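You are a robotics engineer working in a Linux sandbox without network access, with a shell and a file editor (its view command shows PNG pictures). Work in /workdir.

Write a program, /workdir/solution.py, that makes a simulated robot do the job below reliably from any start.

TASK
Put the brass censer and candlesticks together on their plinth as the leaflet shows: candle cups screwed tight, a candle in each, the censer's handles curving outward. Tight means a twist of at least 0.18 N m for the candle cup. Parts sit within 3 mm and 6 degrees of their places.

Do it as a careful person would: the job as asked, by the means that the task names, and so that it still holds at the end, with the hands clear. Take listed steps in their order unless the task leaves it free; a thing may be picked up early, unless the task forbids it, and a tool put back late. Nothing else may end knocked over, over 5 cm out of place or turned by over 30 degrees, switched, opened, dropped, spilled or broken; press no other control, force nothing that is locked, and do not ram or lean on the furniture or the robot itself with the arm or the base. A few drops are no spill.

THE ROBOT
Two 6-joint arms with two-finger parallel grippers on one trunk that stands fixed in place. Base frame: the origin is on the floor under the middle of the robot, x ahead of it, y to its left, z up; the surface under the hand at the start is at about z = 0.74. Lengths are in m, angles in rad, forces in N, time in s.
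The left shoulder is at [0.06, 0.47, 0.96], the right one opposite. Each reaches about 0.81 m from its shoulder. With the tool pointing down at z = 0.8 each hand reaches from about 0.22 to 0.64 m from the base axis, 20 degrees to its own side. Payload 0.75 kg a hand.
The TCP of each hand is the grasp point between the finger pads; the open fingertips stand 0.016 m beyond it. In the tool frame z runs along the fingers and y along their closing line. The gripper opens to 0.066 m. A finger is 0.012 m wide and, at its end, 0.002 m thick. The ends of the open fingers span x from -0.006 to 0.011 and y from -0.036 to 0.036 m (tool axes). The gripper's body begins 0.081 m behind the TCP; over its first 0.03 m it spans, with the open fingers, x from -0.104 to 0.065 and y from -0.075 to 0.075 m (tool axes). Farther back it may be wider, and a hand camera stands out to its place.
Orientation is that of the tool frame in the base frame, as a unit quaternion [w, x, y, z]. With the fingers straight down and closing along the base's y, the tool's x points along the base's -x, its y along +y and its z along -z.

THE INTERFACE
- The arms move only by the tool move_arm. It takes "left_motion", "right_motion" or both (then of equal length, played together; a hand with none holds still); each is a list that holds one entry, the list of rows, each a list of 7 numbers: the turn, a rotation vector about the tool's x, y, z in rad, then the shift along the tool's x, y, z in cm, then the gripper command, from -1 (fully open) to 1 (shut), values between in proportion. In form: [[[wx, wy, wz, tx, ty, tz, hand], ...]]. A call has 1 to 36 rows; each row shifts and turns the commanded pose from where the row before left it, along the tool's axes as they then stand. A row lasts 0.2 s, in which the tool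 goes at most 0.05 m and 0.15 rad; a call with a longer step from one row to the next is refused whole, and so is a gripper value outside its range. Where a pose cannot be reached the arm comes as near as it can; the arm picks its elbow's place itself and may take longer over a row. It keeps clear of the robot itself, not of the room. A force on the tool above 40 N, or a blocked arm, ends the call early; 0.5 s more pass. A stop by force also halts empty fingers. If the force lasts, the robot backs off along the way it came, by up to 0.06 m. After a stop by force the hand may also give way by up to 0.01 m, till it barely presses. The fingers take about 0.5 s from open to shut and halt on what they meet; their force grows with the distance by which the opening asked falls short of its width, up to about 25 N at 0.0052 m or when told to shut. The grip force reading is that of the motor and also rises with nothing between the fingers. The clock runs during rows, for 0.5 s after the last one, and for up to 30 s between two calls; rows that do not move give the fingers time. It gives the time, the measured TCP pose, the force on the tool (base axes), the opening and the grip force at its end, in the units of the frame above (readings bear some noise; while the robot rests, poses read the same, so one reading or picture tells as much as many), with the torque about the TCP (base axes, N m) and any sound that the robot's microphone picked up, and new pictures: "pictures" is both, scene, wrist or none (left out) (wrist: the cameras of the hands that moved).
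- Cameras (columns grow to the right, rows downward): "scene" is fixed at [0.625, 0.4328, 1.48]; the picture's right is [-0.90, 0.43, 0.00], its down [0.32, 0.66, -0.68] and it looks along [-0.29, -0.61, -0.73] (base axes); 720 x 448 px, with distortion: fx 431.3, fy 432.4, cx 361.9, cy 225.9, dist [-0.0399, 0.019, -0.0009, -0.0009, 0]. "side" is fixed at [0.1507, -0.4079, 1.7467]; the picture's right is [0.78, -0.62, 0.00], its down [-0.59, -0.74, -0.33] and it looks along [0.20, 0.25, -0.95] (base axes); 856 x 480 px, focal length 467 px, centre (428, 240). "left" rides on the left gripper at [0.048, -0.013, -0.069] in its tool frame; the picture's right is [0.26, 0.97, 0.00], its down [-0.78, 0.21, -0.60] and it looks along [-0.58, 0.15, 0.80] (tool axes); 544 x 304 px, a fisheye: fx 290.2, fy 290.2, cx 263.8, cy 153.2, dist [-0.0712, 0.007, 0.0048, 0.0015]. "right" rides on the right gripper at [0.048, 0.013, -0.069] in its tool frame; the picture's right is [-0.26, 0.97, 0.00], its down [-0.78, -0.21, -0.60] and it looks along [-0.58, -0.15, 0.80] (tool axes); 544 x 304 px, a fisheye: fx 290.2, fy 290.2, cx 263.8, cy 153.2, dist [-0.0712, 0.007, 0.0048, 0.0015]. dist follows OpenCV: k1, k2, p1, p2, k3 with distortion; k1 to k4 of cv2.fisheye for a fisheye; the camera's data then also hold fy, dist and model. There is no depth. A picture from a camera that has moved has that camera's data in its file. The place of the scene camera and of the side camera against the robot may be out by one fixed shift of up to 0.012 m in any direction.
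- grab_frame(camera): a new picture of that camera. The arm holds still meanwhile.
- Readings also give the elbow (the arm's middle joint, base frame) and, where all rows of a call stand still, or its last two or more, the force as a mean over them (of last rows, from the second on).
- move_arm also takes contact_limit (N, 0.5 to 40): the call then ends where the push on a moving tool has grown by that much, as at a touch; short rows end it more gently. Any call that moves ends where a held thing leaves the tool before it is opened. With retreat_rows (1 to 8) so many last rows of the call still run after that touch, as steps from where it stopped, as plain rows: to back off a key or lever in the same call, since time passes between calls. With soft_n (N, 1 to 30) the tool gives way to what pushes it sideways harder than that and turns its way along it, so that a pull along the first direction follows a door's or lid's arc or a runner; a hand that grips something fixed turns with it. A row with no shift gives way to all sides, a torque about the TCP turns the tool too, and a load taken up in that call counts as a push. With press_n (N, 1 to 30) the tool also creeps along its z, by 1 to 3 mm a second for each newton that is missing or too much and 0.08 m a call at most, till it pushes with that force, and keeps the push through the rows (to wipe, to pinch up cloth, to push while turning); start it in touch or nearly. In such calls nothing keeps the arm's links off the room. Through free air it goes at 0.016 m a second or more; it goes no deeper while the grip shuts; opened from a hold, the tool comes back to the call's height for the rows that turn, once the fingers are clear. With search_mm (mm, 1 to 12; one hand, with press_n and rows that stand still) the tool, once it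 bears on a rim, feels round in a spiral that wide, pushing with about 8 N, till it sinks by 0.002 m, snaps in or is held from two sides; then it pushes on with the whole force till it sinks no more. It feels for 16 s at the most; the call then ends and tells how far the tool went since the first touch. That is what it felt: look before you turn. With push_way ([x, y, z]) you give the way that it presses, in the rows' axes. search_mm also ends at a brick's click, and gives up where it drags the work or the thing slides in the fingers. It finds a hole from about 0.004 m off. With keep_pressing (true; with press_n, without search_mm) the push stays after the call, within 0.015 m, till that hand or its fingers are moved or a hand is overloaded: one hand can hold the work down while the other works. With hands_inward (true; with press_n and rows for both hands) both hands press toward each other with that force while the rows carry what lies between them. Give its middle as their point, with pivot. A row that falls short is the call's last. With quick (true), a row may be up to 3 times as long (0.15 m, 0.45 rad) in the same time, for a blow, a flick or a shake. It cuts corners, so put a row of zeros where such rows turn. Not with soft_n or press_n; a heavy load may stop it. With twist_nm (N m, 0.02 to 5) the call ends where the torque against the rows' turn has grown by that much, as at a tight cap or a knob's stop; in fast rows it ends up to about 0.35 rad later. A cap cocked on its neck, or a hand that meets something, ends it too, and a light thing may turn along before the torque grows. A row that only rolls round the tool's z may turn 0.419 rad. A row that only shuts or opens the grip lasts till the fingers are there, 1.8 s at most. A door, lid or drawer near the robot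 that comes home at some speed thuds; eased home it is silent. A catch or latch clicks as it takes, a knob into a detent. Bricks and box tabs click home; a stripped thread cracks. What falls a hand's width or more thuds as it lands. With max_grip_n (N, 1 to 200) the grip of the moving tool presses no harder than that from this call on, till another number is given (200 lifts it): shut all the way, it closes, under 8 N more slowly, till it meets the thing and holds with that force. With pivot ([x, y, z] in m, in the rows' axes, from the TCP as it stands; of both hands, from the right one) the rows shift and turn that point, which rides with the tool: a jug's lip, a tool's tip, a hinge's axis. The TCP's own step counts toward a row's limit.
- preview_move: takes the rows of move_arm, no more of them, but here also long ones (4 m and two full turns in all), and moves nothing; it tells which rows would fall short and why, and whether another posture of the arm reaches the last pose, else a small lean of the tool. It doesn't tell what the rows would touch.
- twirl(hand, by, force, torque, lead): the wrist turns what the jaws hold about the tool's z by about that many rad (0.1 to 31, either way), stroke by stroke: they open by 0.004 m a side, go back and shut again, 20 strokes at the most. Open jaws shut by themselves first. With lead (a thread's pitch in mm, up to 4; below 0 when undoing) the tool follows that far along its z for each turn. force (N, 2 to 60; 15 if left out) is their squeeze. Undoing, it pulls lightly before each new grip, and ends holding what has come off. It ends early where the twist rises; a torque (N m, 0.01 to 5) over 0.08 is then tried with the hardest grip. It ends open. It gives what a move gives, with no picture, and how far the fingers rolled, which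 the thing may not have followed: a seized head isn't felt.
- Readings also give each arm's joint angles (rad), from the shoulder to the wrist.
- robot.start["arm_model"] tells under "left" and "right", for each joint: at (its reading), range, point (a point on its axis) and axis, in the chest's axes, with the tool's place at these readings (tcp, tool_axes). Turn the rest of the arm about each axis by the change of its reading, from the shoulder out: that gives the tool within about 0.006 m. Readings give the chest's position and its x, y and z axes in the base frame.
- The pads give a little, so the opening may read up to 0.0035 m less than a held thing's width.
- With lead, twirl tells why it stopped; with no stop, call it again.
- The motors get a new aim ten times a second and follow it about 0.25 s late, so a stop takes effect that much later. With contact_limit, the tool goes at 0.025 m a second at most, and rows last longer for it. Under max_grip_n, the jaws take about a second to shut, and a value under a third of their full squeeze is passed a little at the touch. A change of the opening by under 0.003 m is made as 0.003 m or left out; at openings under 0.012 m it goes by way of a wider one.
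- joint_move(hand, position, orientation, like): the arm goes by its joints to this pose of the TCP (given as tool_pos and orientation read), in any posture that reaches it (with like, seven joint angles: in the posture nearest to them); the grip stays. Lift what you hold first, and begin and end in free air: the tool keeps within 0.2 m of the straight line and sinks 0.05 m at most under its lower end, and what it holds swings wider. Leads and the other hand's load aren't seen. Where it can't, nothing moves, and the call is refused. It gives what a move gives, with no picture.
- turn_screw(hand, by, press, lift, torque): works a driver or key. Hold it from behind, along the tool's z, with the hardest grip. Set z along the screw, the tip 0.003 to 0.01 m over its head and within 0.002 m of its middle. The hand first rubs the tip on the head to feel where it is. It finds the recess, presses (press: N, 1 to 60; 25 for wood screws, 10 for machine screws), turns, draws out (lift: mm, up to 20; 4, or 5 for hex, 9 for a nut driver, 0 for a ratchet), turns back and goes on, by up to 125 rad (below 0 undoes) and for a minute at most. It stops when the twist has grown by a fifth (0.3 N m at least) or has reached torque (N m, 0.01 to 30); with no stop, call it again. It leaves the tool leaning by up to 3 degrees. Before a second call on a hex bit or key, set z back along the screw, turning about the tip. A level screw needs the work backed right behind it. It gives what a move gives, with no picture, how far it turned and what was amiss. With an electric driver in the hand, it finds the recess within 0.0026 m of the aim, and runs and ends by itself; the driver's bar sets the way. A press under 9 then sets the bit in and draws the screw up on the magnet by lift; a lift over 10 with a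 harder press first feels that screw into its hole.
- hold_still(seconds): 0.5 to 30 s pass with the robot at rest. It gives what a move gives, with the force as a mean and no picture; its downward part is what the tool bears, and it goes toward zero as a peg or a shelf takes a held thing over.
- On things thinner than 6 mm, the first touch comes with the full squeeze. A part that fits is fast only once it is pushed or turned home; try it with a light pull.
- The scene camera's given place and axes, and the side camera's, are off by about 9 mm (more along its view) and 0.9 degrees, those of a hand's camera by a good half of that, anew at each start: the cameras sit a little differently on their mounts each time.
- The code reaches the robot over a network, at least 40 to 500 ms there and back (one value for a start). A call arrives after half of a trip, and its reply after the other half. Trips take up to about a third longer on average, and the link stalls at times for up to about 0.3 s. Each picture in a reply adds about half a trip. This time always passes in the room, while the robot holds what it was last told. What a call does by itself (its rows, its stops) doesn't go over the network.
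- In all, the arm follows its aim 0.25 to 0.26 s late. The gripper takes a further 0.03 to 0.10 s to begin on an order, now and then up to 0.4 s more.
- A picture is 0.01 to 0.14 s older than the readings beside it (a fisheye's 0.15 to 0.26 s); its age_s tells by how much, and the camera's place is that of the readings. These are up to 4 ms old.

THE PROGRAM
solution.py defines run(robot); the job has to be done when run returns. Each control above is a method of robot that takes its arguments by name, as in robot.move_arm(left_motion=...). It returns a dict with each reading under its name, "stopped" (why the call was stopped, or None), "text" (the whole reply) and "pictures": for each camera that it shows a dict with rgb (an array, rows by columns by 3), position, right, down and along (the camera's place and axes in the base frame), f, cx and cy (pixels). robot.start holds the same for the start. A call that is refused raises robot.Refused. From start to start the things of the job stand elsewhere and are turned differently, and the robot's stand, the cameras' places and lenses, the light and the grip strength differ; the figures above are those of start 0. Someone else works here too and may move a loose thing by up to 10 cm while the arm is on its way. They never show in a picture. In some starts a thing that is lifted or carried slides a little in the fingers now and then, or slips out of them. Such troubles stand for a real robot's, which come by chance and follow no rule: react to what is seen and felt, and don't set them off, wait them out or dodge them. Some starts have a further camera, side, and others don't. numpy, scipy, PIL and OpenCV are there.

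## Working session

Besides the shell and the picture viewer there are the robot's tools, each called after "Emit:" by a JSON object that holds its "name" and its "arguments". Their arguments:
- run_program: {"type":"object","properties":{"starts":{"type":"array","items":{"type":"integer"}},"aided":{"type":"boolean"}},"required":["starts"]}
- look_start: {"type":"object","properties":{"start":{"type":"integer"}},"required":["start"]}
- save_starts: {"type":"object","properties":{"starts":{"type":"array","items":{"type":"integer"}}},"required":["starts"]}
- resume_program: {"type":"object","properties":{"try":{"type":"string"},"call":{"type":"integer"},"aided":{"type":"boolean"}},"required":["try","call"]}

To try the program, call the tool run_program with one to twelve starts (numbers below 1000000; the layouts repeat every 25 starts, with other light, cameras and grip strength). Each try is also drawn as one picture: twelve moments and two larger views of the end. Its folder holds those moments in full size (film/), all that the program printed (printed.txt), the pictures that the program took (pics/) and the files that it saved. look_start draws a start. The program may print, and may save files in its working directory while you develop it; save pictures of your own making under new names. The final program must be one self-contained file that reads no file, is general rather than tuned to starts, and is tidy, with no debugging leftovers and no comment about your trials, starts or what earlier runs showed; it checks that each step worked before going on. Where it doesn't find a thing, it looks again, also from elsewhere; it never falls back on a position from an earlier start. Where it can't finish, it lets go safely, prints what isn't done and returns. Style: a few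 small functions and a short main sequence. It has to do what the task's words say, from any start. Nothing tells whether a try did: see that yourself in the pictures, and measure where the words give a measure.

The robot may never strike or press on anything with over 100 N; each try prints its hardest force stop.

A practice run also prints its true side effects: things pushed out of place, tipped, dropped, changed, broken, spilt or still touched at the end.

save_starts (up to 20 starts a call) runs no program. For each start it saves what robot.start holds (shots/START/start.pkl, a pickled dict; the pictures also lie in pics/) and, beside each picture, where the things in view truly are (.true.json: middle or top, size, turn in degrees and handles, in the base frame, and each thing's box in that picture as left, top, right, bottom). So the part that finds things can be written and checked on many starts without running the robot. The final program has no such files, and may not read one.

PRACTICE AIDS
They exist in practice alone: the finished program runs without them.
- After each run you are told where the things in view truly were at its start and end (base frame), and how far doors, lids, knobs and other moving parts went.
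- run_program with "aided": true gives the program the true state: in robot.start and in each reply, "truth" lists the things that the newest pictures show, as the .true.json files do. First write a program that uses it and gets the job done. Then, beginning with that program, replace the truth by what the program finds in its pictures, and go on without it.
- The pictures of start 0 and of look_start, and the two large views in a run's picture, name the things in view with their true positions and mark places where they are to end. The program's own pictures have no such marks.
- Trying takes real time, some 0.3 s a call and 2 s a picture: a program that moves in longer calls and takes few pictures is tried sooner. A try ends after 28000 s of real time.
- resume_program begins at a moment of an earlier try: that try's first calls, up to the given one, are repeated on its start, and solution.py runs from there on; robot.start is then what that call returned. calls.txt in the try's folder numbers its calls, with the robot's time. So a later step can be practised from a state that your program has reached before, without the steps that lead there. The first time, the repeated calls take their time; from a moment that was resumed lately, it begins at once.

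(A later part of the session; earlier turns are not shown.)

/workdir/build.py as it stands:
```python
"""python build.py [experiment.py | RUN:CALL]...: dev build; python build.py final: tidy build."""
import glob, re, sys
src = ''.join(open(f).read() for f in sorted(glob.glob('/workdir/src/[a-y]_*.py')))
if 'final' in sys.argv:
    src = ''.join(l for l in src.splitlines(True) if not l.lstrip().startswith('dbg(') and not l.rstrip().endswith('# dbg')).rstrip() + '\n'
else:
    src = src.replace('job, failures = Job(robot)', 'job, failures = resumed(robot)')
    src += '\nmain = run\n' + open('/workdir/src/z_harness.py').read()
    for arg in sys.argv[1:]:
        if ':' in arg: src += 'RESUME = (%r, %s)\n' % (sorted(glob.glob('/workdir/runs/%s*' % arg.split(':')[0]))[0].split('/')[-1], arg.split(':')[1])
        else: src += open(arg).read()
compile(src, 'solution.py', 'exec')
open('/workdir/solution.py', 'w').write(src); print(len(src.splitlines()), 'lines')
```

```bash
cd /workdir; cat src/g_arm.py src/h_travel.py
```

```text
# ---------------------------------------------------------------- the arms

JOINTS = [0, 1, 3, 4, 5, 6]
WIDEST = 0.066
PAD = np.array([2.5, 0, 8]) * MM    # where the fingers hold best, in the hand's frame
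FINGER_HULLS = [ConvexHull(np.array(corners) * MM).equations for corners in (
    [(9, 0, 16), (-1, 0, 16), (-23, 0, -45), (16, 0, -45), (14, 21, -19), (-14, 21, -19)],
    [(14, 19, -17), (16, 31, -21), (17, 36, -32), (21, 33, -55), (-21, 36, -30), (-26, 0, -55), (16, 0, -55),
     (-26, 55, -60)])]


class Trouble(Exception):
    """A step did not work out."""


def within_hull(eye, points, planes, margin):
    """Which lines from the eye to the points pass through a convex hull."""
    start, end = (p @ planes[:, :3].T + planes[:, 3] - margin for p in (eye, points))
    crossing = start / np.where(start == end, 1e-12, start - end)
    enter, leave = np.where(start > 0, crossing, 0).max(1), np.where(end > 0, crossing, 1).min(1)
    return (enter < leave) & ~((start > 0) & (end > 0)).any(1)


@dataclass
class Fingers:
    pose: np.ndarray
    width: float
    margin: float
    kind = None

    def hides(self, eye, points):
        inward, result = inverse(self.pose), np.zeros(len(points), bool)
        for side in (-1, 1):
            start, ends = (apply(inward, p) * [1, side, 1] - [0, self.width / 2, 0] for p in (eye, points))
            for planes in FINGER_HULLS:
                result |= within_hull(start, ends, planes, self.margin)
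        return result


class Linkage:
    """An arm's geometry, with the errors by which its hand lies elsewhere than it is read.

    The errors: joint offsets, sag, play, the hand's mount, the shoulder's mount, and a rest that holds
    only near the present posture.
    """
    parent = None
    REST = spread_of(1.0, 0.25)
    SPREAD = block_diag(np.diag(np.r_[[0.03] * 6, 0.05, 0.05, 0.3, 0.3, [0.003] * 6] ** 2),
                        spread_of(1.5, 0.5), spread_of(3, 0.3), REST)

    def __init__(self, start, side):
        model = start['arm_model'][side]
        chest = frame(start['chest position'], np.array(start['chest axes']).T)
        self.zero = np.array(model['at'])[JOINTS]
        self.axes = unit(np.array(model['axis'])[JOINTS] @ chest[:3, :3].T)
        self.points = apply(chest, np.array(model['point'])[JOINTS])
        self.tool = chest @ frame(model['tcp'], Rotation.from_matrix(np.array(model['tool_axes']).T).as_matrix())
        self.low, self.high = (np.array(model['range'])[JOINTS] + [0.08, -0.08]).T
        self.low[2], self.low[4] = 0.48, 0.3        # short of the stretched elbow and the straight wrist
        self.shoulder = self.points[1]
        self.errors = np.zeros(len(self.SPREAD))
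        self.joints, self.slack, self.misread = self.zero, np.zeros(6), np.eye(4)

    def chain(self, joints):
        """The tool's pose by the plain geometry, and the joints' axes and places."""
        pose, axes, points = np.eye(4), [], []
        for axis, point, angle in zip(self.axes, self.points, joints - self.zero):
            axes.append(pose[:3, :3] @ axis)
            points.append(apply(pose, point))
            turn = frame(turn=axis * angle)
            turn[:3, 3] = point - turn[:3, :3] @ point
            pose = pose @ turn
        return pose @ self.tool, np.array(axes), np.array(points)

    def burdens(self, joints):
        """Numbers in proportion to the torque that the arm's weight puts on each joint."""
        pose, axes, points = self.chain(joints)
        masses = np.array([[0.8, 0.4, 1]] * 2 + [[0, 0.4, 1]] + [[0, 0, 1]] * 3)
        places = np.array([points[2], points[4], apply(pose, -0.1 * UP)])
        return (axes * np.cross(UP, masses @ places - masses.sum(1)[:, None] * points)).sum(1)

    def bending(self, joints):
        """How the true joint angles depend on the first errors."""
        return np.c_[np.eye(6), np.diag(self.burdens(joints))[:, 1:5], np.diag(self.slack)]

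    def hand_at(self, joints):
        """The hand's true pose at these joint readings, and how it moves with each joint."""
        bend, mount, base, rest = np.split(self.errors, [16, 22, 28])
        pose, axes, points = self.chain(joints + self.bending(joints) @ bend)
        slopes = np.vstack([np.cross(axes, pose[:3, 3] - points).T, axes.T])
        stand = frame(self.shoulder + base[:3], base[3:]) @ frame(-self.shoulder)
        return nudged(stand @ pose @ self.misread @ frame(mount[:3], mount[3:]), rest), slopes

    def correct(self, step):
        self.errors = self.errors + step
        self.pose, slopes = self.hand_at(self.joints)
        self.effects = np.c_[slopes @ self.bending(self.joints), carried(np.zeros(3), self.pose[:3, :3]),
                             carried(self.pose[:3, 3] - self.shoulder), np.eye(6)]

    def motion(self, point):
        return carried(point - self.pose[:3, 3]) @ self.effects

    def arm_angles(self, wrist):
        """The bearing, the upper arm's droop and the elbow's bend that bring the wrist to a place."""
        upper, fore = length(np.diff(self.points[[1, 2, 4]], axis=0))
        x, y, z = wrist - self.shoulder
        reach = np.clip(length([x, y, z]), 0.1, 0.99 * (upper + fore))
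        near, far = np.arccos((reach ** 2 + np.array([1, -1]) * (upper ** 2 - fore ** 2)) / (2 * reach) / [upper, fore])
        return np.array([self.axes[0, 2] * np.arctan2(y, x), -np.arctan2(z, np.hypot(x, y)) - near, near + far])

    def posture_for(self, goal):
        """The joints for a pose by the plain geometry, regardless of their limits."""
        wrist = apply(goal @ inverse(self.tool), self.points[4])
        joints = np.r_[self.zero[:3] + self.arm_angles(wrist) - self.arm_angles(self.points[4]), 0, 0, 0]
        pose, axes, _ = self.chain(joints)
        forearm = np.array([axes[3], axes[4], np.cross(axes[3], axes[4])])
        turn = forearm @ goal[:3, :3] @ pose[:3, :3].T @ forearm.T
        pitch = np.arccos(np.clip(turn[0, 0], -1, 1))
        return np.r_[joints[:3], np.arctan2(turn[1, 0], -turn[2, 0]), pitch, np.arctan2(*turn[0, 1:])]

    def solve(self, goal, joints=None, stiff=0.3):
        """The joints that bring the hand nearest to a pose, and by how much they miss it.

        stiff is the length by which a turn's error counts against a shift's.
        """
        joints = np.clip(self.posture_for(goal) if joints is None else joints, self.low, self.high)
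        weights, tried = np.repeat([1, stiff], 3), []
        for _ in range(25):
            pose, slopes = self.hand_at(joints)
            miss, slopes = gap(goal, pose) * weights, slopes * weights[:, None]
            tried.append((joints, length(miss)))
            step = slopes.T @ miss
            for _ in range(2):
                slopes = slopes * ~((joints <= self.low) & (step < 0) | (joints >= self.high) & (step > 0))
                step = np.linalg.solve(slopes.T @ slopes + 1e-5 * np.eye(6), slopes.T @ miss)
            joints = np.clip(joints + step / max(1, abs(step).max() / 0.4), self.low, self.high)
            if abs(step).max() < 1e-4:
                break
        return min(tried, key=lambda pair: pair[1])


class Arm(Linkage):
    """Moves an arm by its joints, taking up the band in which each of them sticks."""

    def __init__(self, robot, world, side):
        super().__init__(robot.start, side)
        self.robot, self.world, self.side = robot, world, side
        world.reset(self, self.SPREAD)
        self.note(robot.start)
        picture = robot.start['pictures'][side]
        axes = Rotation.from_matrix(np.array([picture[k] for k in ('right', 'down', 'along')]).T).as_matrix()
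        self.mount = inverse(self.read) @ frame(picture['position'], axes)
        self.bias, self.opening, self.tuned = np.zeros(6), WIDEST, False
        self.lose_aim()

    @property
    def camera(self):
        return self.pose @ self.mount

    @property
    def place(self):
        return self.pose[:3, 3]

    @property
    def load(self):
        return next((body for body in self.world.bodies if body.parent is self), None)

    @property
    def twist(self):
        """The torque against the wrist's roll, with the joint's own friction."""
        return -self.read[:3, 2] @ self.reply[self.side + '_moment']

    def holds(self, kind):
        return -min(5, kind.width / 2) < self.width / MM - kind.width < 3.5

    def fingers(self, margin=1.2 * MM):
        return Fingers(self.pose, self.width, margin)

    def pads(self):
        """The fingers as they hide what they hold, whose edges show right up to them."""
        return Fingers(self.pose, max(self.width, self.load.kind.width * MM) + 1.2 * MM, 0)

    def play(self, spread):
        """The spread of the load's pose in the hand, from that of its slide and swivel between the pads."""
        swing = carried(self.load.local[:3, 3] - PAD)
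        return swing @ spread @ swing.T

    def note(self, reply):
        """Takes in the readings of a reply."""
        joints = np.array(reply[self.side + '_joint angles'])[JOINTS]
        kept, end = np.exp(-length(joints - self.joints) / 0.6), self.world.slots[self].stop
        self.world.fade(slice(end - 6, end), kept, (1 - kept ** 2) * self.REST)
        self.errors[-6:] *= kept
        w, *xyz = reply[self.side + '_orientation']
        self.read = frame(reply[self.side + '_tool_pos'], Rotation.from_quat([*xyz, w]).as_matrix())
        self.joints, self.misread = joints, inverse(self.chain(joints)[0]) @ self.read
        self.width, self.reply = reply[self.side + '_gripper_width'], reply
        self.correct(0)
        return reply

    def lose_aim(self):
        """After a stop the robot goes on from about where the hand is."""
        self.aim, self.command, self.slack, self.anchored = self.joints, self.read, np.zeros(6), False

    def anchor(self):
        """Sets the robot's commanded pose to the known aim."""
        command = self.chain(self.aim)[0]
        *xyz, w = Rotation.from_matrix(command[:3, :3]).as_quat()
        try:
            self.note(self.robot.joint_move(hand=self.side, position=command[:3, 3].tolist(), orientation=[w, *xyz],
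                                            like=np.insert(self.aim, 2, 0).tolist()))
        except self.robot.Refused as refusal:
            dbg('ANCHOR REFUSED', refusal)
            self.send([command])
        else:
            self.command, self.anchored = command, True
            self.feel_load()

    def feel_load(self):
        dropped = self.load
        if dropped and not self.holds(dropped.kind):
            dbg('DROP', dropped.kind.name, dropped.place * 1000)
            self.world.forget(dropped)
            raise Trouble(f'the {dropped.kind.name} has left the fingers')

    def send(self, commands, **options):
        """Plays commanded poses; tells whether they ran to their end without meeting the twist asked for."""
        rows = []
        for command in commands:
            whole = gap(command, self.command)
            count = int(max(length(whole[:3]) / 0.047, length(whole[3:]) / 0.14)) + 1
            for _ in range(count):
                shift, turn = whole.reshape(2, 3) / count @ self.command[:3, :3]
                rows.append([*turn, *100 * shift, 1 - 2 * self.opening / WIDEST])
                self.command = nudged(self.command, whole / count)
        for first in range(0, len(rows), 36):
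            motion = {self.side + '_motion': [np.array(rows[first:first + 36]).tolist()]}
            stopped = self.note(self.robot.move_arm(**motion, **options))['stopped']
            if stopped:
                self.lose_aim()
            self.feel_load()
            if stopped and 'torque' not in stopped:
                raise Trouble(f'the {self.side} arm was {stopped}')
            if stopped:
                return False
        return True

    def paced(self, path, speed):
        """Points along a path of joint angles, one for each row, easing in and out."""
        poses = [self.chain(joints)[0] for joints in path]
        steps = np.array([gap(b, a) for a, b in zip(poses, poses[1:])])
        rows = np.max([abs(np.diff(path, axis=0))[:, :3].max(1) / 0.07, length(steps[:, :3]) / 0.025,
                       length(steps[:, 3:]) / 0.09], 0) / speed
        rows = np.r_[0, np.cumsum(rows + 1e-9)]
        share = np.linspace(0, 1, int(rows[-1]) + 3)[1:]
        return np.array([np.interp(share ** 2 * (3 - 2 * share) * rows[-1], rows, angles) for angles in path.T]).T

    def lag(self, joints, slack):
        """How far the joints trail their aims under weight and friction, going the ways of slack (-1, 0 or 1)."""
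        burdens = self.burdens(joints)
        sag = [0, -5, -6, 0, -2, 0] - burdens * [0, 27, 0, 60, 20, 0]
        friction = [2.7, 8, 7, 3, 3.5, 3] + abs(burdens) * [0, 14, 0, 15, 15, 0]
        return (sag + slack * friction) / 1000 + self.bias

    def follow(self, path, speed=1.0, free=True, **options):
        """Goes along a path of joint angles; after a move in free air it learns from what is left over."""
        if not self.anchored:
            self.relax()
        aims, reached, start = [], self.joints, self.joints
        for joints in self.paced(np.array([self.joints, *path]), speed):
            moving = abs(joints - reached) > 0.0008
            slack = np.where(moving, np.sign(joints - reached), self.slack)
            if not aims and (slack != self.slack).any():
                aims.append(np.where(slack != self.slack, reached + self.lag(reached, slack), self.aim))
            self.slack, reached = slack, np.where(moving, joints, reached)
            self.aim = np.where(moving, joints + self.lag(joints, slack), self.aim)
            aims.append(self.aim)
        ended = self.send([self.chain(aim)[0] for aim in aims + aims[-1:]], **options)
        if abs(reached - self.joints).max() > 0.06:
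            dbg('ASTRAY', (reached - self.joints) * 1000) if ended else 0
            self.anchored = False
        if free and self.anchored:
            went = (self.joints - start) * self.slack > 0.008
            self.bias += 0.3 * np.clip(reached - self.joints, -0.01, 0.01) * went
        return ended

    def dip(self, depth):
        """Lowers the hand by the shoulder alone, since every other joint jerks it aside."""
        self.follow([self.joints + np.eye(6)[1] * depth / -self.hand_at(self.joints)[1][2, 1]], 0.2, free=False)

    def feel_round(self):
        """Presses the load down and seeks in a small spiral till it sinks."""
        motion = {self.side + '_motion': [[[0] * 6 + [1]] * 2]}
        self.note(self.robot.move_arm(**motion, press_n=4, search_mm=2.5, push_way=(-self.read[2, :3]).tolist()))
        dbg('SEARCH', self.load.kind.name, [v for k, v in self.reply.items() if 'first touch' in k])
        self.lose_aim()
        self.feel_load()

    def relax(self):
        """Stops pressing."""
        self.slack = np.zeros(6)
        self.aim = self.joints + self.lag(self.joints, self.slack)
        self.send([self.chain(self.aim)[0]]) if self.anchored else self.anchor()

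    def line_to(self, goal):
        """The joint path of a straight line."""
        whole, path = gap(goal, self.pose), [self.joints]
        for share in np.linspace(0, 1, 2 + int(length(whole[:3]) / 0.015 + length(whole[3:]) / 0.2))[1:]:
            path.append(self.solve(nudged(self.pose, share * whole), path[-1])[0])
        return path[1:]

    def glide(self, goal, speed=0.5, **options):
        self.follow(self.line_to(goal), speed, **options)

    def set_opening(self, opening):
        self.opening = np.clip(opening, 0, WIDEST)
        self.send([self.command] * 4)

    def picture(self):
        self.send([self.command], pictures='wrist')
        return self.reply['pictures'][self.side]

    def look(self, watched=None):
        """Takes a picture and learns from it; what is held may have slid, and what is watched may have been moved."""
        view = View(self.picture(), self.camera)
        if self.load:
            self.world.allow(self, view, self.load, self.play(spread_of((2.5, 0.2, 4), (0.3, 5, 0.3))))
        if watched:
            self.world.allow(self, view, watched.root, spread_of((6, 6, 0.3), (0.1, 0.1, 5)))
        self.world.study(self, view)
        view.fingers = self.fingers()
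        return view


def finger_edges(width):
    """Points on the fingertips' outline in the hand's frame, with the direction in which each finger ends."""
    near, far, inner, outer = np.array([(9.14, 0.14, 16), (-1.14, 0, 16), (-10.2, 2.4, -10), (14.7, 15.5, -15)]) * MM
    rows = []
    for start, end, shares, outward in ((near, far, np.linspace(0.2, 0.8, 8), (0, -1, 0)),
                                        (far, inner, np.linspace(0.1, 1, 16), (0, -1, 0)),
                                        (near, outer, np.linspace(0.1, 0.75, 16), (1, 0, 1))):
        points = start + shares[:, None] * (end - start) + [0, width / 2, 0]
        rows += [np.stack(np.broadcast_arrays(points, unit(end - start), outward), 1) * [1, side, 1]
                 for side in (-1, 1)]
    return np.moveaxis(np.concatenate(rows), 1, 0)


def fit_mount(mount, width, pictures):
    """The camera's true pose on the hand, by the dark fingertips in the brightest of several pictures."""
    view = View(dict(pictures[0], rgb=np.max([picture['rgb'] for picture in pictures], 0)), mount)
    points, tangents, outward = finger_edges(width)
    pixels = view.project(points)
    normals = unit(view.project(points + 1e-4 * tangents) - pixels)[:, ::-1] * [1, -1]
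    normals *= np.sign(((view.project(points + 1e-4 * outward) - pixels) * normals).sum(1))[:, None]

    def rate(shifts):
        moved = view.project(points[::3] - shifts[:, None])
        inside, outside = (view.sample(view.colour, moved + side * normals[::3]).sum(-1) for side in (-2, 2))
        return np.clip(np.log((outside + 10) / (inside + 10)), -0.5, 0.8).mean(1)

    grid = np.stack(np.meshgrid(*[np.arange(-15, 15.1, 1) * MM] * 3), -1).reshape(-1, 3)
    nudge, spread = np.r_[grid[rate(grid).argmax()], 0, 0, 0], spread_of(5, 0.35)
    for blur in (3, 2, 2, 1.5, 1, 1, 1):
        pixels = []
        for change in np.vstack([np.zeros(6), 1e-6 * np.eye(6)]):
            view.pose = nudged(mount, nudge + change)
            pixels.append(view.project(points))
        design = ((np.array(pixels[1:]) - pixels[0]) * normals).sum(-1) / 1e-6
        found, strength = view.steps(pixels[0], normals, 6)
        pull = strength * np.exp(-0.5 * (found / blur) ** 2)
        weighted = design / (pull.sum(1) + 0.1) * 4
        nudge = nudge + np.linalg.solve(weighted * pull.sum(1) @ design.T + np.linalg.inv(spread),
                                        weighted @ (pull * found).sum(1) - np.linalg.solve(spread, nudge))
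    return nudged(mount, nudge)


# ---------------------------------------------------------------- keeping clear

STAND = (0.176, 0.836)  # the x and z of the front edge of the robot's stand


def downward(place, bearing, pitch=0.0):
    """A hand pose whose camera looks toward the bearing, with the fingers swung out that way by the pitch."""
    return frame(place, UP * bearing) @ frame(turn=(0, np.pi - pitch, 0))


def hand_boxes(opening):
    """Boxes round the camera, the gripper's body, the wrist and the fingers, as corner pairs in the hand's frame."""
    fingers = np.array([[(-5, 0, 8), (11, 6, 16)], [(-8, 0, -2), (12, 11, 8)], [(-13, 0, -16), (15, 19, -2)],
                        [(-21, 0, -32), (17, 35, -16)], [(-27, 0, -81), (21, 42, -32)]]) * MM + [0, opening / 2, 0]
    rest = np.array([[(25, -35, -100), (68, 35, -55)], [(-45, -75, -160), (45, 75, -81)],
                     [(-104, -28, -160), (0, 28, -81)], [(-45, -45, -250), (45, 45, -160)]]) * MM
    return np.concatenate([rest, fingers, np.sort(fingers * [1, -1, 1], axis=1)])


class Room:
    """What the hand has to keep clear of: the things, the table, the robot, and the leaflet that leans back."""

    def __init__(self, world, skip=None):
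        standing = [body for body in world.bodies if body is not skip and not isinstance(body.parent, Arm)]
        self.dots = np.concatenate([np.reshape(world.pegs, (-1, 3))] + [body.dots for body in standing])
        self.back = world.back = max(world.back, self.dots[:, 0].max(initial=0))

    def clearance(self, pose, boxes):
        """The least distance from these boxes of the hand to anything; only the fingers may come near the table."""
        near = apply(inverse(pose), self.dots[length(self.dots[:, :2] - apply(pose, -0.1 * UP)[:2]) < 0.2])[:, None]
        things = length(np.maximum(np.maximum(boxes[:, 0] - near, near - boxes[:, 1]), 0)).min(initial=1)
        picks = np.indices((2, 2, 2)).reshape(3, -1).T
        x, y, z = np.moveaxis(apply(pose, boxes[:, picks, range(3)]), -1, 0)
        leaflet = (self.back + 0.05 + 0.55 * (z - TABLE) - x).min()
        ways = np.linspace(0, np.pi / 2, 31)[:, None, None]
        stand = ((x - STAND[0]) * np.cos(ways) + (z - STAND[1]) * np.sin(ways)).min(2).max(0).min()
        bases = np.maximum(x - 0.12, np.minimum(0.3 - abs(y), x)).min()
        return min(things, leaflet, stand, bases, z.min() - TABLE + 10 * MM, z[:4].min() - TABLE - 10 * MM)


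def travel(arm, joints, opening):
    """Goes to a posture: straight up, across above all things while the fingers take their opening, and down."""
    room, goal, boxes = Room(arm.world), arm.hand_at(joints)[0], hand_boxes(opening)
    if arm.load:
        dots = apply(arm.load.local, arm.load.kind.shape.dots)
        boxes = np.concatenate([boxes, [[dots.min(0), dots.max(0)]]])
    ways = []
    for height in max(arm.place[2], goal[2, 3]) + np.arange(0, 0.2, 0.015):
        first, last = (arm.solve(raised(pose, height - pose[2, 3]), seed, 0.1)[0]
                       for pose, seed in ((arm.pose, arm.joints), (goal, joints)))
        clearance = min(room.clearance(arm.hand_at(q)[0], boxes) for q in np.linspace(first, last, 16))
        ways.append((clearance - 0.05 * height, first, last))
        if clearance > 0.022:
            break
    _, first, last = max(ways, key=lambda way: way[0])
    dbg('travel height %.3f' % height, 'took %.3f' % arm.hand_at(last)[0][2, 3], 'clear %.0f' % (clearance * 1000))
    for stop, speed in ((first, 0.7), (last, 1), (joints, 0.7)):
        if abs(stop - arm.joints).max() > 0.02 or stop is joints:
            arm.follow([stop], speed)
        if arm.anchored and stop is last:
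            arm.anchor()
        arm.opening = opening


def look_at(arm, x, y, bearing, height=0.23, level=TABLE, slant=0.45):
    """Brings the open hand to a height over a place, or higher to keep clear, to look at it toward the bearing."""
    room = Room(arm.world)
    for height in height + np.arange(0, 0.15, 0.015):
        between_fingers = [slant * (height + 0.07) - 0.048, arm.mount[1, 3] * min(height, 0.12) / 0.069, 0]
        joints = arm.solve(downward((x, y, level + height), bearing) @ frame(between_fingers), stiff=0.1)[0]
        if room.clearance(arm.hand_at(joints)[0], hand_boxes(WIDEST)) > 0.022:
            break
    travel(arm, joints, WIDEST)


def bearing_of(arm, place):
    return np.arctan2(*(place - arm.shoulder)[1::-1])
```

```bash
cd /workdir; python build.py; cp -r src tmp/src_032
```

```text
2164 lines
```

Emit:
{"name": "run_program", "arguments": {"starts": [185,189,173,192]}}

```text
start 185: the program ran to its end; ended at 3796 s after 1997 calls; force stops 0; side effects: none; picture: runs/032_start185/film.png
truly, at the start (base frame, m): rosewood plinth middle [0.519, -0.242, 0.753], turned 4.0 degrees; candlestick foot middle [0.375, 0.165, 0.796], turned -90.0 degrees; candlestick stem middle [0.55, 0.19, 0.772], turned -90.0 degrees; drip pan middle [0.458, 0.165, 0.75], turned -90.0 degrees; red candle middle [0.598, 0.14, 0.777], turned -90.0 degrees; candlestick foot middle [0.375, 0.055, 0.796], turned -90.0 degrees; candlestick stem middle [0.55, 0.03, 0.772], turned -90.0 degrees; drip pan middle [0.458, 0.055, 0.75], turned -90.0 degrees; red candle middle [0.598, 0.08, 0.777], turned -90.0 degrees; censer pedestal middle [0.368, -0.474, 0.767], turned -86.0 degrees; censer bowl middle [0.372, -0.621, 0.769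], turned 77.0 degrees; censer handle middle [0.457, -0.461, 0.776], turned -86.0 degrees; censer handle middle [0.517, -0.457, 0.776], turned -86.0 degrees; censer lid middle [0.532, -0.599, 0.765], turned 2.0 degrees; lotus bud finial middle [0.517, -0.504, 0.76], turned -139.0 degrees; candle cup middle [0.535, 0.135, 0.758], turned -90.0 degrees
truly, at the end (base frame, m): rosewood plinth middle [0.52, -0.242, 0.753], turned 3.0 degrees; candlestick foot middle [0.632, -0.235, 0.812], turned -177.0 degrees; candlestick stem middle [0.632, -0.235, 0.815], turned -125.0 degrees; drip pan middle [0.632, -0.234, 0.849], turned -118.0 degrees; red candle middle [0.632, -0.235, 0.898], turned -160.0 degrees; candlestick foot middle [0.408, -0.248, 0.812], turned 3.0 degrees; candlestick stem middle [0.408, -0.248, 0.815], turned -170.0 degrees; drip pan middle [0.408, -0.248, 0.849], turned -178.0 degrees; red candle middle [0.409, -0.248, 0.898], turned -130.0 degrees; censer pedestal middle [0.52, -0.242, 0.783], turned 3.0 degrees; censer bowl middle [0.52, -0.242, 0.819], turned -177.0 degrees; censer handle middle [0.472, -0.245, 0.844], turned -177.0 degrees; censer handle middle [0.568, -0.24, 0.844], turned 3.0 degrees; censer lid middle [0.52, -0.243, 0.859], turned 64.0 degrees; lotus bud finial middle [0.519, -0.243, 0.885], turned -45.0 degrees; candle cup middle [0.632, -0.235, 0.867], turned 176.0 degrees
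[239] the handle has left the fingers
[371] the lid has left the fingers
[1131] the drip pan is not where it was
[1268] the candle cup has left the fingers
[1675] the right arm was stopped in row 36 (right hand): the held thing left the tool; the comman
[1997] real 4579 s, cpu 132 s, calls 1997

start 189: the program ran to its end; ended at 2997 s after 1626 calls; force stops 0; side effects: none; picture: runs/032_start189/film.png
truly, at the start (base frame, m): rosewood plinth middle [0.468, -0.211, 0.753], turned -149.0 degrees; candlestick foot middle [0.325, 0.165, 0.796], turned -90.0 degrees; candlestick stem middle [0.5, 0.19, 0.772], turned -90.0 degrees; drip pan middle [0.408, 0.165, 0.75], turned -90.0 degrees; red candle middle [0.548, 0.14, 0.777], turned -90.0 degrees; candlestick foot middle [0.325, 0.055, 0.796], turned -90.0 degrees; candlestick stem middle [0.5, 0.03, 0.772], turned -90.0 degrees; drip pan middle [0.408, 0.055, 0.75], turned -90.0 degrees; red candle middle [0.548, 0.08, 0.777], turned -90.0 degrees; censer pedestal middle [0.33, -0.455, 0.767], turned -90.0 degrees; censer bowl middle [0.4, -0.55, 0.769], turned -90.0 degrees; censer handle middle [0.42, -0.448, 0.776], turned -90.0 degrees; censer handle middle [0.48, -0.448, 0.776], turned -90.0 degrees; censer lid middle [0.492, -0.524, 0.765], turned -157.0 degrees; lotus bud finial middle [0.307, -0.6, 0.76], turned 9.0 degrees; candle cup middle [0.485, 0.135, 0.758], turned -90.0 degrees
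truly, at the end (base frame, m): rosewood plinth middle [0.468, -0.211, 0.753], turned -149.0 degrees; candlestick foot middle [0.372, -0.269, 0.812], turned 120.0 degrees; candlestick stem middle [0.372, -0.269, 0.815], turned -84.0 degrees; drip pan middle [0.372, -0.269, 0.849], turned -121.0 degrees; red candle middle [0.372, -0.269, 0.898], turned -15.0 degrees; candlestick foot middle [0.564, -0.153, 0.812], turned -60.0 degrees; candlestick stem middle [0.564, -0.153, 0.815], turned -113.0 degrees; drip pan middle [0.564, -0.153, 0.849], turned -137.0 degrees; red candle middle [0.563, -0.153, 0.898], turned -135.0 degrees; censer pedestal middle [0.467, -0.211, 0.783], turned -149.0 degrees; censer bowl middle [0.467, -0.211, 0.819], turned 31.0 degrees; censer handle middle [0.426, -0.236, 0.844], turned -149.0 degrees; censer handle middle [0.507, -0.186, 0.844], turned 31.0 degrees; censer lid middle [0.466, -0.211, 0.859], turned -130.0 degrees; lotus bud finial middle [0.466, -0.211, 0.885], turned 69.0 degrees; candle cup middle [0.372, -0.269, 0.867], turned -154.0 degrees
[1232] the right arm was stopped in row 19 (right hand): the held thing left the tool; the comman
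[1626] real 3610 s, cpu 100 s, calls 1626

start 173: the program ran to its end; ended at 2982 s after 1537 calls; force stops 0; side effects: none; picture: runs/032_start173/film.png
truly, at the start (base frame, m): rosewood plinth middle [0.456, -0.224, 0.753], turned 7.0 degrees; candlestick foot middle [0.325, 0.165, 0.796], turned -90.0 degrees; candlestick stem middle [0.5, 0.19, 0.772], turned -90.0 degrees; drip pan middle [0.408, 0.165, 0.75], turned -90.0 degrees; red candle middle [0.548, 0.14, 0.777], turned -90.0 degrees; candlestick foot middle [0.325, 0.055, 0.796], turned -90.0 degrees; candlestick stem middle [0.5, 0.03, 0.772], turned -90.0 degrees; drip pan middle [0.408, 0.055, 0.75], turned -90.0 degrees; red candle middle [0.548, 0.08, 0.777], turned -90.0 degrees; censer pedestal middle [0.283, -0.471, 0.767], turned -93.0 degrees; censer bowl middle [0.348, -0.569, 0.769], turned 78.0 degrees; censer handle middle [0.399, -0.456, 0.776], turned -96.0 degrees; censer handle middle [0.459, -0.462, 0.776], turned -96.0 degrees; censer lid middle [0.445, -0.564, 0.765], turned 48.0 degrees; lotus bud finial middle [0.335, -0.49, 0.76], turned 62.0 degrees; candle cup middle [0.485, 0.135, 0.758], turned -90.0 degrees
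truly, at the end (base frame, m): rosewood plinth middle [0.457, -0.223, 0.753], turned 7.0 degrees; candlestick foot middle [0.568, -0.21, 0.812], turned -174.0 degrees; candlestick stem middle [0.568, -0.21, 0.815], turned -121.0 degrees; drip pan middle [0.568, -0.21, 0.849], turned -24.0 degrees; red candle middle [0.568, -0.21, 0.898], turned -52.0 degrees; candlestick foot middle [0.346, -0.236, 0.812], turned -84.0 degrees; candlestick stem middle [0.346, -0.236, 0.815], turned 103.0 degrees; drip pan middle [0.347, -0.236, 0.849], turned 141.0 degrees; red candle middle [0.346, -0.236, 0.898], turned 142.0 degrees; censer pedestal middle [0.457, -0.224, 0.783], turned 7.0 degrees; censer bowl middle [0.456, -0.224, 0.819], turned -173.0 degrees; censer handle middle [0.409, -0.23, 0.844], turned -173.0 degrees; censer handle middle [0.504, -0.219, 0.844], turned 7.0 degrees; censer lid middle [0.456, -0.225, 0.859], turned 87.0 degrees; lotus bud finial middle [0.455, -0.225, 0.885], turned 57.0 degrees; candle cup middle [0.568, -0.21, 0.867], turned 5.0 degrees
[1537] real 3507 s, cpu 92 s, calls 1537

start 192: the program ran to its end; ended at 2899 s after 1553 calls; force stops 0; side effects: none; picture: runs/032_start192/film.png
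truly, at the start (base frame, m): rosewood plinth middle [0.424, -0.211, 0.753], turned 52.0 degrees; candlestick foot middle [0.325, 0.165, 0.796], turned -90.0 degrees; candlestick stem middle [0.5, 0.19, 0.772], turned -90.0 degrees; drip pan middle [0.408, 0.165, 0.75], turned -90.0 degrees; red candle middle [0.548, 0.14, 0.777], turned -90.0 degrees; candlestick foot middle [0.325, 0.055, 0.796], turned -90.0 degrees; candlestick stem middle [0.5, 0.03, 0.772], turned -90.0 degrees; drip pan middle [0.408, 0.055, 0.75], turned -90.0 degrees; red candle middle [0.548, 0.08, 0.777], turned -90.0 degrees; censer pedestal middle [0.334, -0.464, 0.767], turned -90.0 degrees; censer bowl middle [0.396, -0.586, 0.769], turned 53.0 degrees; censer handle middle [0.423, -0.456, 0.776], turned -90.0 degrees; censer handle middle [0.483, -0.456, 0.776], turned -90.0 degrees; censer lid middle [0.507, -0.523, 0.765], turned -148.0 degrees; lotus bud finial middle [0.301, -0.56, 0.76], turned -152.0 degrees; candle cup middle [0.485, 0.135, 0.758], turned -90.0 degrees
truly, at the end (base frame, m): rosewood plinth middle [0.424, -0.211, 0.753], turned 52.0 degrees; candlestick foot middle [0.355, -0.3, 0.812], turned 141.0 degrees; candlestick stem middle [0.355, -0.3, 0.815], turned 179.0 degrees; drip pan middle [0.355, -0.3, 0.849], turned -144.0 degrees; red candle middle [0.356, -0.3, 0.898], turned 67.0 degrees; candlestick foot middle [0.492, -0.123, 0.812], turned -38.0 degrees; candlestick stem middle [0.492, -0.123, 0.815], turned 57.0 degrees; drip pan middle [0.492, -0.123, 0.849], turned 141.0 degrees; red candle middle [0.492, -0.123, 0.898], turned -112.0 degrees; censer pedestal middle [0.423, -0.212, 0.783], turned -128.0 degrees; censer bowl middle [0.423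, -0.211, 0.819], turned 52.0 degrees; censer handle middle [0.453, -0.173, 0.844], turned 52.0 degrees; censer handle middle [0.394, -0.248, 0.844], turned -128.0 degrees; censer lid middle [0.423, -0.21, 0.859], turned -126.0 degrees; lotus bud finial middle [0.423, -0.21, 0.885], turned -71.0 degrees; candle cup middle [0.355, -0.3, 0.867], turned 138.0 degrees
[1553] real 3506 s, cpu 94 s, calls 1553
```

```bash
cd /workdir; for s in 185 189 173 192; do echo == $s; grep -E "stroke|firm|STOP|RAKE|TROUBLE|DROP|SOUND" runs/032_start$s/dbg.txt | cut -c1-170; done
```

```text
== 185
[239] STOP move_arm stopped in row 8 (right hand): the held thing left the tool; the commanded pose is now the measured one
[239] DROP handle [ 451.92 -447.76  781.08]
[239] TROUBLE the handle has left the fingers
[371] STOP move_arm stopped in row 7 (right hand): the held thing left the tool; the commanded pose is now the measured one
[371] DROP lid [ 535.98 -593.46  872.63]
[371] TROUBLE the lid has left the fingers
[831] STOP move_arm stopped in row 2 (right hand): it sank and bears again, or is held from two sides; the commanded pose is now the measured one
[919] STOP move_arm stopped in row 2 (right hand): it sank and bears again, or is held from two sides; the commanded pose is now the measured one
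[1052] STOP move_arm stopped in row 2 (right hand): it sank and bears again, or is held from two sides; the commanded pose is now the measured one
[1071] STOP move_arm stopped in row 2 (right hand): it sank and bears again, or is held from two sides; the commanded pose is now the measured one
[1131] TROUBLE the drip pan is not where it was
[1268] STOP move_arm stopped in row 8 (right hand): the held thing left the tool; the commanded pose is now the measured one
[1268] DROP candle cup [323.24 -53.34 779.44]
[1268] TROUBLE the candle cup has left the fingers
[1332] STOP move_arm stopped in row 2 (right hand): it sank and bears again, or is held from two sides; the commanded pose is now the measured one
[1360] firm False 22 11 8 24.6 0.32
[1361] firm False 22 1 8 24.6 0.38
[1362] firm False 22 8 8 24.6 0.41
[1363] firm False 22 10 8 24.6 0.47
[1364] firm False 22 5 8 24.6 0.52
[1365] firm False 22 -4 8 24.6 0.57
[1366] firm False 22 11 8 24.6 0.62
[1377] stroke 47% turns False 8 25.5 [ 0.56  0.33  1.75  0.02  1.09 -0.  ] [ 0.08 -1.6  98.92]
[1379] stroke 95% turns False 2 25.5 [0.56 0.33 1.74 0.02 1.09 2.89] [ 0.08 -1.6  98.92]
[1389] stroke 47% turns False 16 25.2 [ 0.56  0.33  1.74  0.02  1.09 -0.02] [ 0.07 -1.87 98.11]
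[1391] stroke 95% turns False 8 25.2 [0.55 0.33 1.74 0.02 1.09 2.86] [ 0.07 -1.87 98.11]
[1401] stroke 47% turns False 1 24.6 [ 0.55  0.33  1.74  0.02  1.1  -0.05] [ 0.06 -1.99 97.66]
[1403] stroke 95% turns False 3 24.6 [0.55 0.34 1.73 0.03 1.1  2.84] [ 0.06 -1.99 97.66]
[1414] stroke 47% turns False 4 24.8 [ 0.55  0.34  1.73  0.03  1.11 -0.07] [ 0.07 -1.89 96.35]
[1416] stroke 95% turns False 6 24.8 [0.55 0.34 1.73 0.03 1.1  2.82] [ 0.07 -1.89 96.35]
[1426] STOP move_arm stopped in row 33 (right hand): the torque grew by the amount asked; the commanded pose is now the measured one
[1426] stroke 22% turns True -12 24.7 [ 0.55  0.34  1.72  0.04  1.11 -1.58] [ 0.11 -2.14 95.34]
[1435] STOP move_arm stopped in row 19 (right hand): the torque grew by the amount asked; the commanded pose is now the measured one
[1435] firm True 22 -6 6 24.5 -2.61
[1523] STOP move_arm stopped in row 2 (right hand): it sank and bears again, or is held from two sides; the commanded pose is now the measured one
[1530] stroke 15% turns False -3 24.7 [ 0.49  0.94  0.7  -0.33  1.33  1.09] [ 0.51 -0.19 97.47]
[1539] stroke 31% turns False 7 24.6 [ 0.5   0.93  0.72 -0.34  1.32  1.09] [ 1.15 -0.59 98.7 ]
[1550] stroke 31% turns False 0 24.6 [ 0.5   0.93  0.72 -0.35  1.31  1.12] [ 1.37 -0.74 98.75]
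[1562] stroke 33% turns False 1 24.8 [ 0.5   0.94  0.7  -0.36  1.33  1.12] [ 1.32 -0.8  98.9 ]
[1573] stroke 33% turns False 0 25.1 [ 0.5   0.95  0.69 -0.36  1.34  1.11] [ 1.36 -0.87 98.63]
[1584] stroke 33% turns False 3 25.4 [ 0.51  0.95  0.69 -0.37  1.34  1.12] [ 1.37 -0.84 98.28]
[1597] stroke 33% turns False 7 25.4 [ 0.51  0.95  0.69 -0.37  1.34  1.13] [ 1.31 -0.87 97.97]
[1609] stroke 33% turns False 5 25.0 [ 0.51  0.95  0.71 -0.37  1.32  1.14] [ 1.21 -0.82 97.59]
[1621] stroke 33% turns False 8 24.6 [ 0.5   0.95  0.69 -0.37  1.34  1.13] [ 1.22 -0.88 97.27]
[1632] stroke 33% turns False 4 24.7 [ 0.51  0.94  0.7  -0.37  1.33  1.13] [ 1.47 -1.   96.85]
[1644] stroke 33% turns False -1 24.8 [ 0.51  0.96  0.7  -0.37  1.33  1.14] [ 1.55 -0.87 96.55]
[1654] stroke 35% turns False 4 25.5 [ 0.51  0.96  0.68 -0.39  1.35  1.13] [ 1.46 -0.41 96.21]
[1665] stroke 35% turns False -1 24.5 [ 0.51  0.95  0.69 -0.39  1.35  1.13] [ 1.59 -0.19 95.8 ]
[1675] STOP move_arm stopped in row 36 (right hand): the held thing left the tool; the commanded pose is now the measured one
[1675] TROUBLE the right arm was stopped in row 36 (right hand): the held thing left the tool; the commanded pose is now the measured one
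[1695] firm False 22 24 8 24.7 0.54
[1696] firm False 22 28 8 24.8 0.6
[1697] firm False 22 30 8 24.9 0.65
[1698] firm False 22 30 8 25.0 0.71
[1699] firm False 22 26 8 25.0 0.76
[1700] firm False 22 14 8 24.7 0.83
[1701] firm False 22 16 8 24.5 0.87
[1715] firm False 21 27 8 25.1 -0.86
[1716] firm False 21 38 8 25.2 -0.8
== 189
[1006] stroke 17% turns False 0 25.3 [ 0.64  0.96  0.64 -0.24  1.49  1.05] [-0.35 -0.82 97.94]
[1017] stroke 34% turns False -4 24.3 [ 0.64  0.94  0.64 -0.24  1.5   1.05] [-0.7  -1.77 98.39]
[1028] stroke 33% turns False 6 24.5 [ 0.64  0.95  0.65 -0.23  1.48  1.05] [-0.61 -1.6  98.18]
[1043] STOP move_arm stopped in row 6 (right hand): the torque grew by the amount asked; the commanded pose is now the measured one
[1043] stroke 2% turns True -5 25.3 [ 0.5   0.96  0.63  0.18  1.49 -1.18] [-0.57 -1.53 97.81]
[1052] firm False 22 3 3 25.3 -0.79
[1053] firm False 22 0 3 25.3 -0.73
[1054] firm False 22 4 3 25.3 -0.69
[1055] firm False 22 7 3 25.3 -0.63
[1056] firm False 22 8 3 25.3 -0.58
[1057] firm False 22 1 3 25.3 -0.51
[1058] firm False 22 9 3 25.3 -0.47
[1069] stroke 34% turns False 10 25.3 [ 0.64  0.96  0.62 -0.22  1.51  1.15] [-0.5  -1.57 97.82]
[1080] stroke 34% turns False 10 25.3 [ 0.63  0.96  0.64 -0.21  1.49  1.14] [-0.38 -1.47 97.18]
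[1095] stroke 36% turns False 7 24.3 [ 0.63  0.97  0.61 -0.21  1.52  1.22] [-0.33 -1.48 96.82]
[1105] stroke 31% turns False 6 24.3 [ 0.62  0.96  0.62 -0.2   1.51  1.1 ] [-0.64 -1.15 96.27]
[1116] stroke 31% turns False 1 24.3 [ 0.62  0.95  0.64 -0.18  1.49  1.09] [-0.65 -1.04 96.14]
[1127] stroke 28% turns False 6 24.5 [ 0.61  0.96  0.63 -0.16  1.49  0.97] [-0.8  -0.9  95.76]
[1141] STOP move_arm stopped in row 36 (right hand): the torque grew by the amount asked; the commanded pose is now the measured one
[1141] stroke 27% turns True -6 25.3 [ 0.6   0.94  0.65 -0.14  1.48  0.88] [-0.68 -0.81 95.64]
[1153] firm False 22 5 6 24.5 -0.3
[1154] firm False 22 7 6 24.5 -0.25
[1155] firm False 22 6 6 24.5 -0.19
[1156] firm False 22 4 6 24.5 -0.14
[1157] firm False 22 12 6 24.5 -0.09
[1158] firm False 22 7 6 24.5 -0.03
[1159] firm False 22 7 6 24.5 0.02
[1178] stroke 28% turns False 2 24.3 [ 0.61  0.96  0.65 -0.14  1.48  1.09] [-0.63 -0.78 95.14]
[1190] stroke 25% turns False 6 24.5 [ 0.6   0.95  0.64 -0.12  1.48  0.86] [-0.6  -0.84 95.  ]
[1205] stroke 22% turns False 2 24.3 [ 0.6   0.96  0.64 -0.13  1.48  0.74] [-0.53 -0.65 94.97]
[1215] stroke 28% turns False 2 21.1 [ 0.61  0.96  0.64 -0.14  1.49  0.84] [-0.37 -0.77 94.45]
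[1232] STOP move_arm stopped in row 19 (right hand): the held thing left the tool; the commanded pose is now the measured one
[1232] TROUBLE the right arm was stopped in row 19 (right hand): the held thing left the tool; the commanded pose is now the measured one
[1255] STOP move_arm stopped in row 8 (right hand): the torque grew by the amount asked; the commanded pose is now the measured one
[1255] firm True 22 -4 8 24.9 0.04
[1342] stroke 47% turns False 8 24.5 [ 0.58  0.21  1.92 -0.04  1.04  2.88] [-0.09 -0.63 99.08]
[1352] stroke 47% turns False 2 24.9 [ 0.58  0.22  1.91 -0.04  1.04 -0.01] [ 0.26  0.97 98.36]
[1354] stroke 95% turns False 6 24.7 [ 0.58  0.22  1.91 -0.04  1.04  2.88] [ 0.26  0.97 98.36]
[1366] stroke 47% turns False 11 25.3 [ 0.58  0.22  1.9  -0.04  1.06 -0.03] [ 0.27  1.14 97.78]
[1368] stroke 95% turns False 3 25.1 [ 0.58  0.23  1.9  -0.04  1.06  2.85] [ 0.27  1.14 97.78]
[1378] stroke 47% turns False 6 25.3 [ 0.58  0.24  1.89 -0.04  1.07 -0.06] [ 0.19  1.09 97.11]
[1380] stroke 95% turns False 7 25.3 [ 0.58  0.24  1.89 -0.04  1.06  2.83] [ 0.19  1.09 97.11]
[1401] stroke 47% turns False 5 24.5 [ 0.58  0.24  1.88 -0.04  1.09 -0.11] [ 0.04  0.75 96.18]
[1403] STOP move_arm stopped in row 8 (right hand): the torque grew by the amount asked; the commanded pose is now the measured one
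[1403] stroke 82% turns True -8 24.5 [ 0.59  0.24  1.88 -0.04  1.09  1.99] [ 0.04  0.75 96.18]
[1413] firm False 22 15 6 24.9 -2.54
[1414] firm False 22 19 6 24.7 -2.5
[1415] firm False 22 26 6 24.5 -2.45
[1416] firm False 22 40 6 24.5 -2.41
== 173
[722] STOP move_arm stopped in row 2 (right hand): it sank and bears again, or is held from two sides; the commanded pose is now the measured one
[1002] STOP move_arm stopped in row 2 (right hand): it sank and bears again, or is held from two sides; the commanded pose is now the measured one
[1095] stroke 47% turns False 12 24.6 [0.66 0.18 1.94 0.06 1.04 2.93] [-0.47 -1.41 99.49]
[1107] stroke 47% turns False 6 24.8 [0.66 0.19 1.93 0.05 1.04 0.04] [ 0.64 -0.69 98.7 ]
[1109] stroke 95% turns False 9 24.6 [0.66 0.19 1.93 0.06 1.04 2.93] [ 0.64 -0.69 98.7 ]
[1119] stroke 47% turns False 9 24.6 [0.66 0.19 1.93 0.06 1.04 0.03] [ 1.2  -0.52 97.93]
[1121] stroke 95% turns False 13 24.4 [0.65 0.2  1.93 0.07 1.03 2.92] [ 1.2  -0.52 97.93]
[1132] stroke 47% turns False 7 24.6 [0.65 0.2  1.93 0.07 1.05 0.02] [ 1.3  -0.52 97.22]
[1134] stroke 95% turns False 4 24.6 [0.65 0.2  1.93 0.07 1.04 2.91] [ 1.3  -0.52 97.22]
[1145] stroke 47% turns False 8 24.8 [ 0.64  0.2   1.92  0.08  1.05 -0.02] [ 1.38 -0.64 96.23]
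[1147] STOP move_arm stopped in row 15 (right hand): the torque grew by the amount asked; the commanded pose is now the measured one
[1147] stroke 88% turns True -16 24.6 [0.65 0.21 1.92 0.09 1.04 2.44] [ 1.38 -0.64 96.23]
[1157] STOP move_arm stopped in row 14 (right hand): the torque grew by the amount asked; the commanded pose is now the measured one
[1157] firm True 22 3 8 25.0 -2.8
[1243] STOP move_arm stopped in row 2 (right hand): it sank and bears again, or is held from two sides; the commanded pose is now the measured one
[1251] stroke 47% turns False 7 24.6 [0.45 0.88 0.77 0.07 1.49 2.95] [ 0.01  1.33 97.65]
[1262] stroke 47% turns False 5 24.6 [0.44 0.88 0.76 0.07 1.5  0.04] [-0.04  1.87 97.9 ]
[1264] stroke 95% turns False 10 24.6 [0.45 0.88 0.76 0.07 1.49 2.93] [-0.04  1.87 97.9 ]
[1275] stroke 47% turns False 6 24.6 [0.44 0.88 0.76 0.08 1.5  0.01] [ 0.16  1.64 97.21]
[1277] stroke 95% turns False 9 24.4 [0.44 0.88 0.76 0.08 1.5  2.9 ] [ 0.16  1.64 97.21]
[1289] stroke 47% turns False 10 24.4 [ 0.43  0.89  0.75  0.09  1.5  -0.02] [ 0.28  1.22 96.73]
[1291] stroke 95% turns False 7 24.4 [0.43 0.89 0.76 0.1  1.49 2.87] [ 0.28  1.22 96.73]
[1302] stroke 47% turns False 7 24.6 [ 0.43  0.89  0.76  0.1   1.5  -0.04] [ 0.3   1.   95.35]
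[1304] STOP move_arm stopped in row 22 (right hand): the torque grew by the amount asked; the commanded pose is now the measured one
[1304] stroke 92% turns True -9 24.6 [0.43 0.89 0.76 0.1  1.49 2.71] [ 0.3   1.   95.35]
[1316] STOP move_arm stopped in row 12 (right hand): the torque grew by the amount asked; the commanded pose is now the measured one
[1316] firm True 22 -3 7 24.4 -2.76
== 192
[920] STOP move_arm stopped in row 2 (right hand): it sank and bears again, or is held from two sides; the commanded pose is now the measured one
[1011] STOP move_arm stopped in row 2 (right hand): it sank and bears again, or is held from two sides; the commanded pose is now the measured one
[1113] stroke 47% turns False 8 24.8 [0.67 0.73 1.04 0.03 1.3  2.62] [ 0.4  -1.37 96.49]
[1114] stroke 53% turns False 11 24.8 [0.67 0.73 1.04 0.03 1.3  2.92] [ 0.4  -1.37 96.49]
[1125] stroke 47% turns False 10 24.8 [0.67 0.74 1.03 0.03 1.29 0.01] [ 1.09 -1.56 97.47]
[1127] stroke 95% turns False 12 24.8 [0.67 0.74 1.03 0.03 1.29 2.9 ] [ 1.09 -1.56 97.47]
[1138] stroke 47% turns False 8 24.8 [ 0.67  0.74  1.02  0.04  1.3  -0.01] [ 1.22 -1.61 97.2 ]
[1140] stroke 95% turns False 9 24.8 [0.67 0.74 1.02 0.04 1.3  2.88] [ 1.22 -1.61 97.2 ]
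[1154] stroke 47% turns False 5 24.5 [ 0.67  0.74  1.01  0.04  1.32 -0.03] [ 1.15 -1.45 96.47]
[1156] stroke 95% turns False 1 24.5 [0.67 0.74 1.01 0.04 1.31 2.86] [ 1.15 -1.45 96.47]
[1167] stroke 47% turns False 7 24.5 [ 0.67  0.74  1.01  0.04  1.31 -0.06] [ 0.95 -1.41 95.86]
[1169] STOP move_arm stopped in row 10 (right hand): the torque grew by the amount asked; the commanded pose is now the measured one
[1169] stroke 84% turns True -6 24.5 [0.67 0.75 1.02 0.05 1.31 2.15] [ 0.95 -1.41 95.86]
[1184] STOP move_arm stopped in row 13 (right hand): the torque grew by the amount asked; the commanded pose is now the measured one
[1184] firm True 22 -9 8 24.5 -2.83
[1277] stroke 45% turns False 16 25.4 [0.52 0.08 2.09 0.04 0.92 2.92] [ 0.38 -0.16 99.66]
[1288] stroke 47% turns False 1 24.8 [0.52 0.08 2.09 0.04 0.93 0.02] [-1.1   0.55 97.72]
[1290] stroke 95% turns False 2 24.8 [0.52 0.09 2.08 0.04 0.92 2.93] [-1.1   0.55 97.72]
[1301] stroke 47% turns False 2 24.8 [0.52 0.09 2.08 0.04 0.93 0.03] [-1.38  0.69 97.03]
[1303] stroke 95% turns False -1 24.8 [0.52 0.1  2.08 0.04 0.93 2.93] [-1.38  0.69 97.03]
[1315] stroke 47% turns False 3 25.1 [0.51 0.11 2.07 0.05 0.94 0.03] [-1.49  0.79 96.18]
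[1317] stroke 95% turns False 2 25.1 [0.51 0.11 2.07 0.05 0.94 2.92] [-1.49  0.79 96.18]
[1328] stroke 47% turns False 2 25.7 [0.5  0.12 2.06 0.06 0.95 0.01] [-1.54  0.83 95.15]
[1330] STOP move_arm stopped in row 15 (right hand): the torque grew by the amount asked; the commanded pose is now the measured one
[1330] stroke 88% turns True -14 24.5 [0.5  0.12 2.06 0.07 0.95 2.45] [-1.54  0.83 95.15]
[1340] firm False 22 26 2 24.8 -2.56
```

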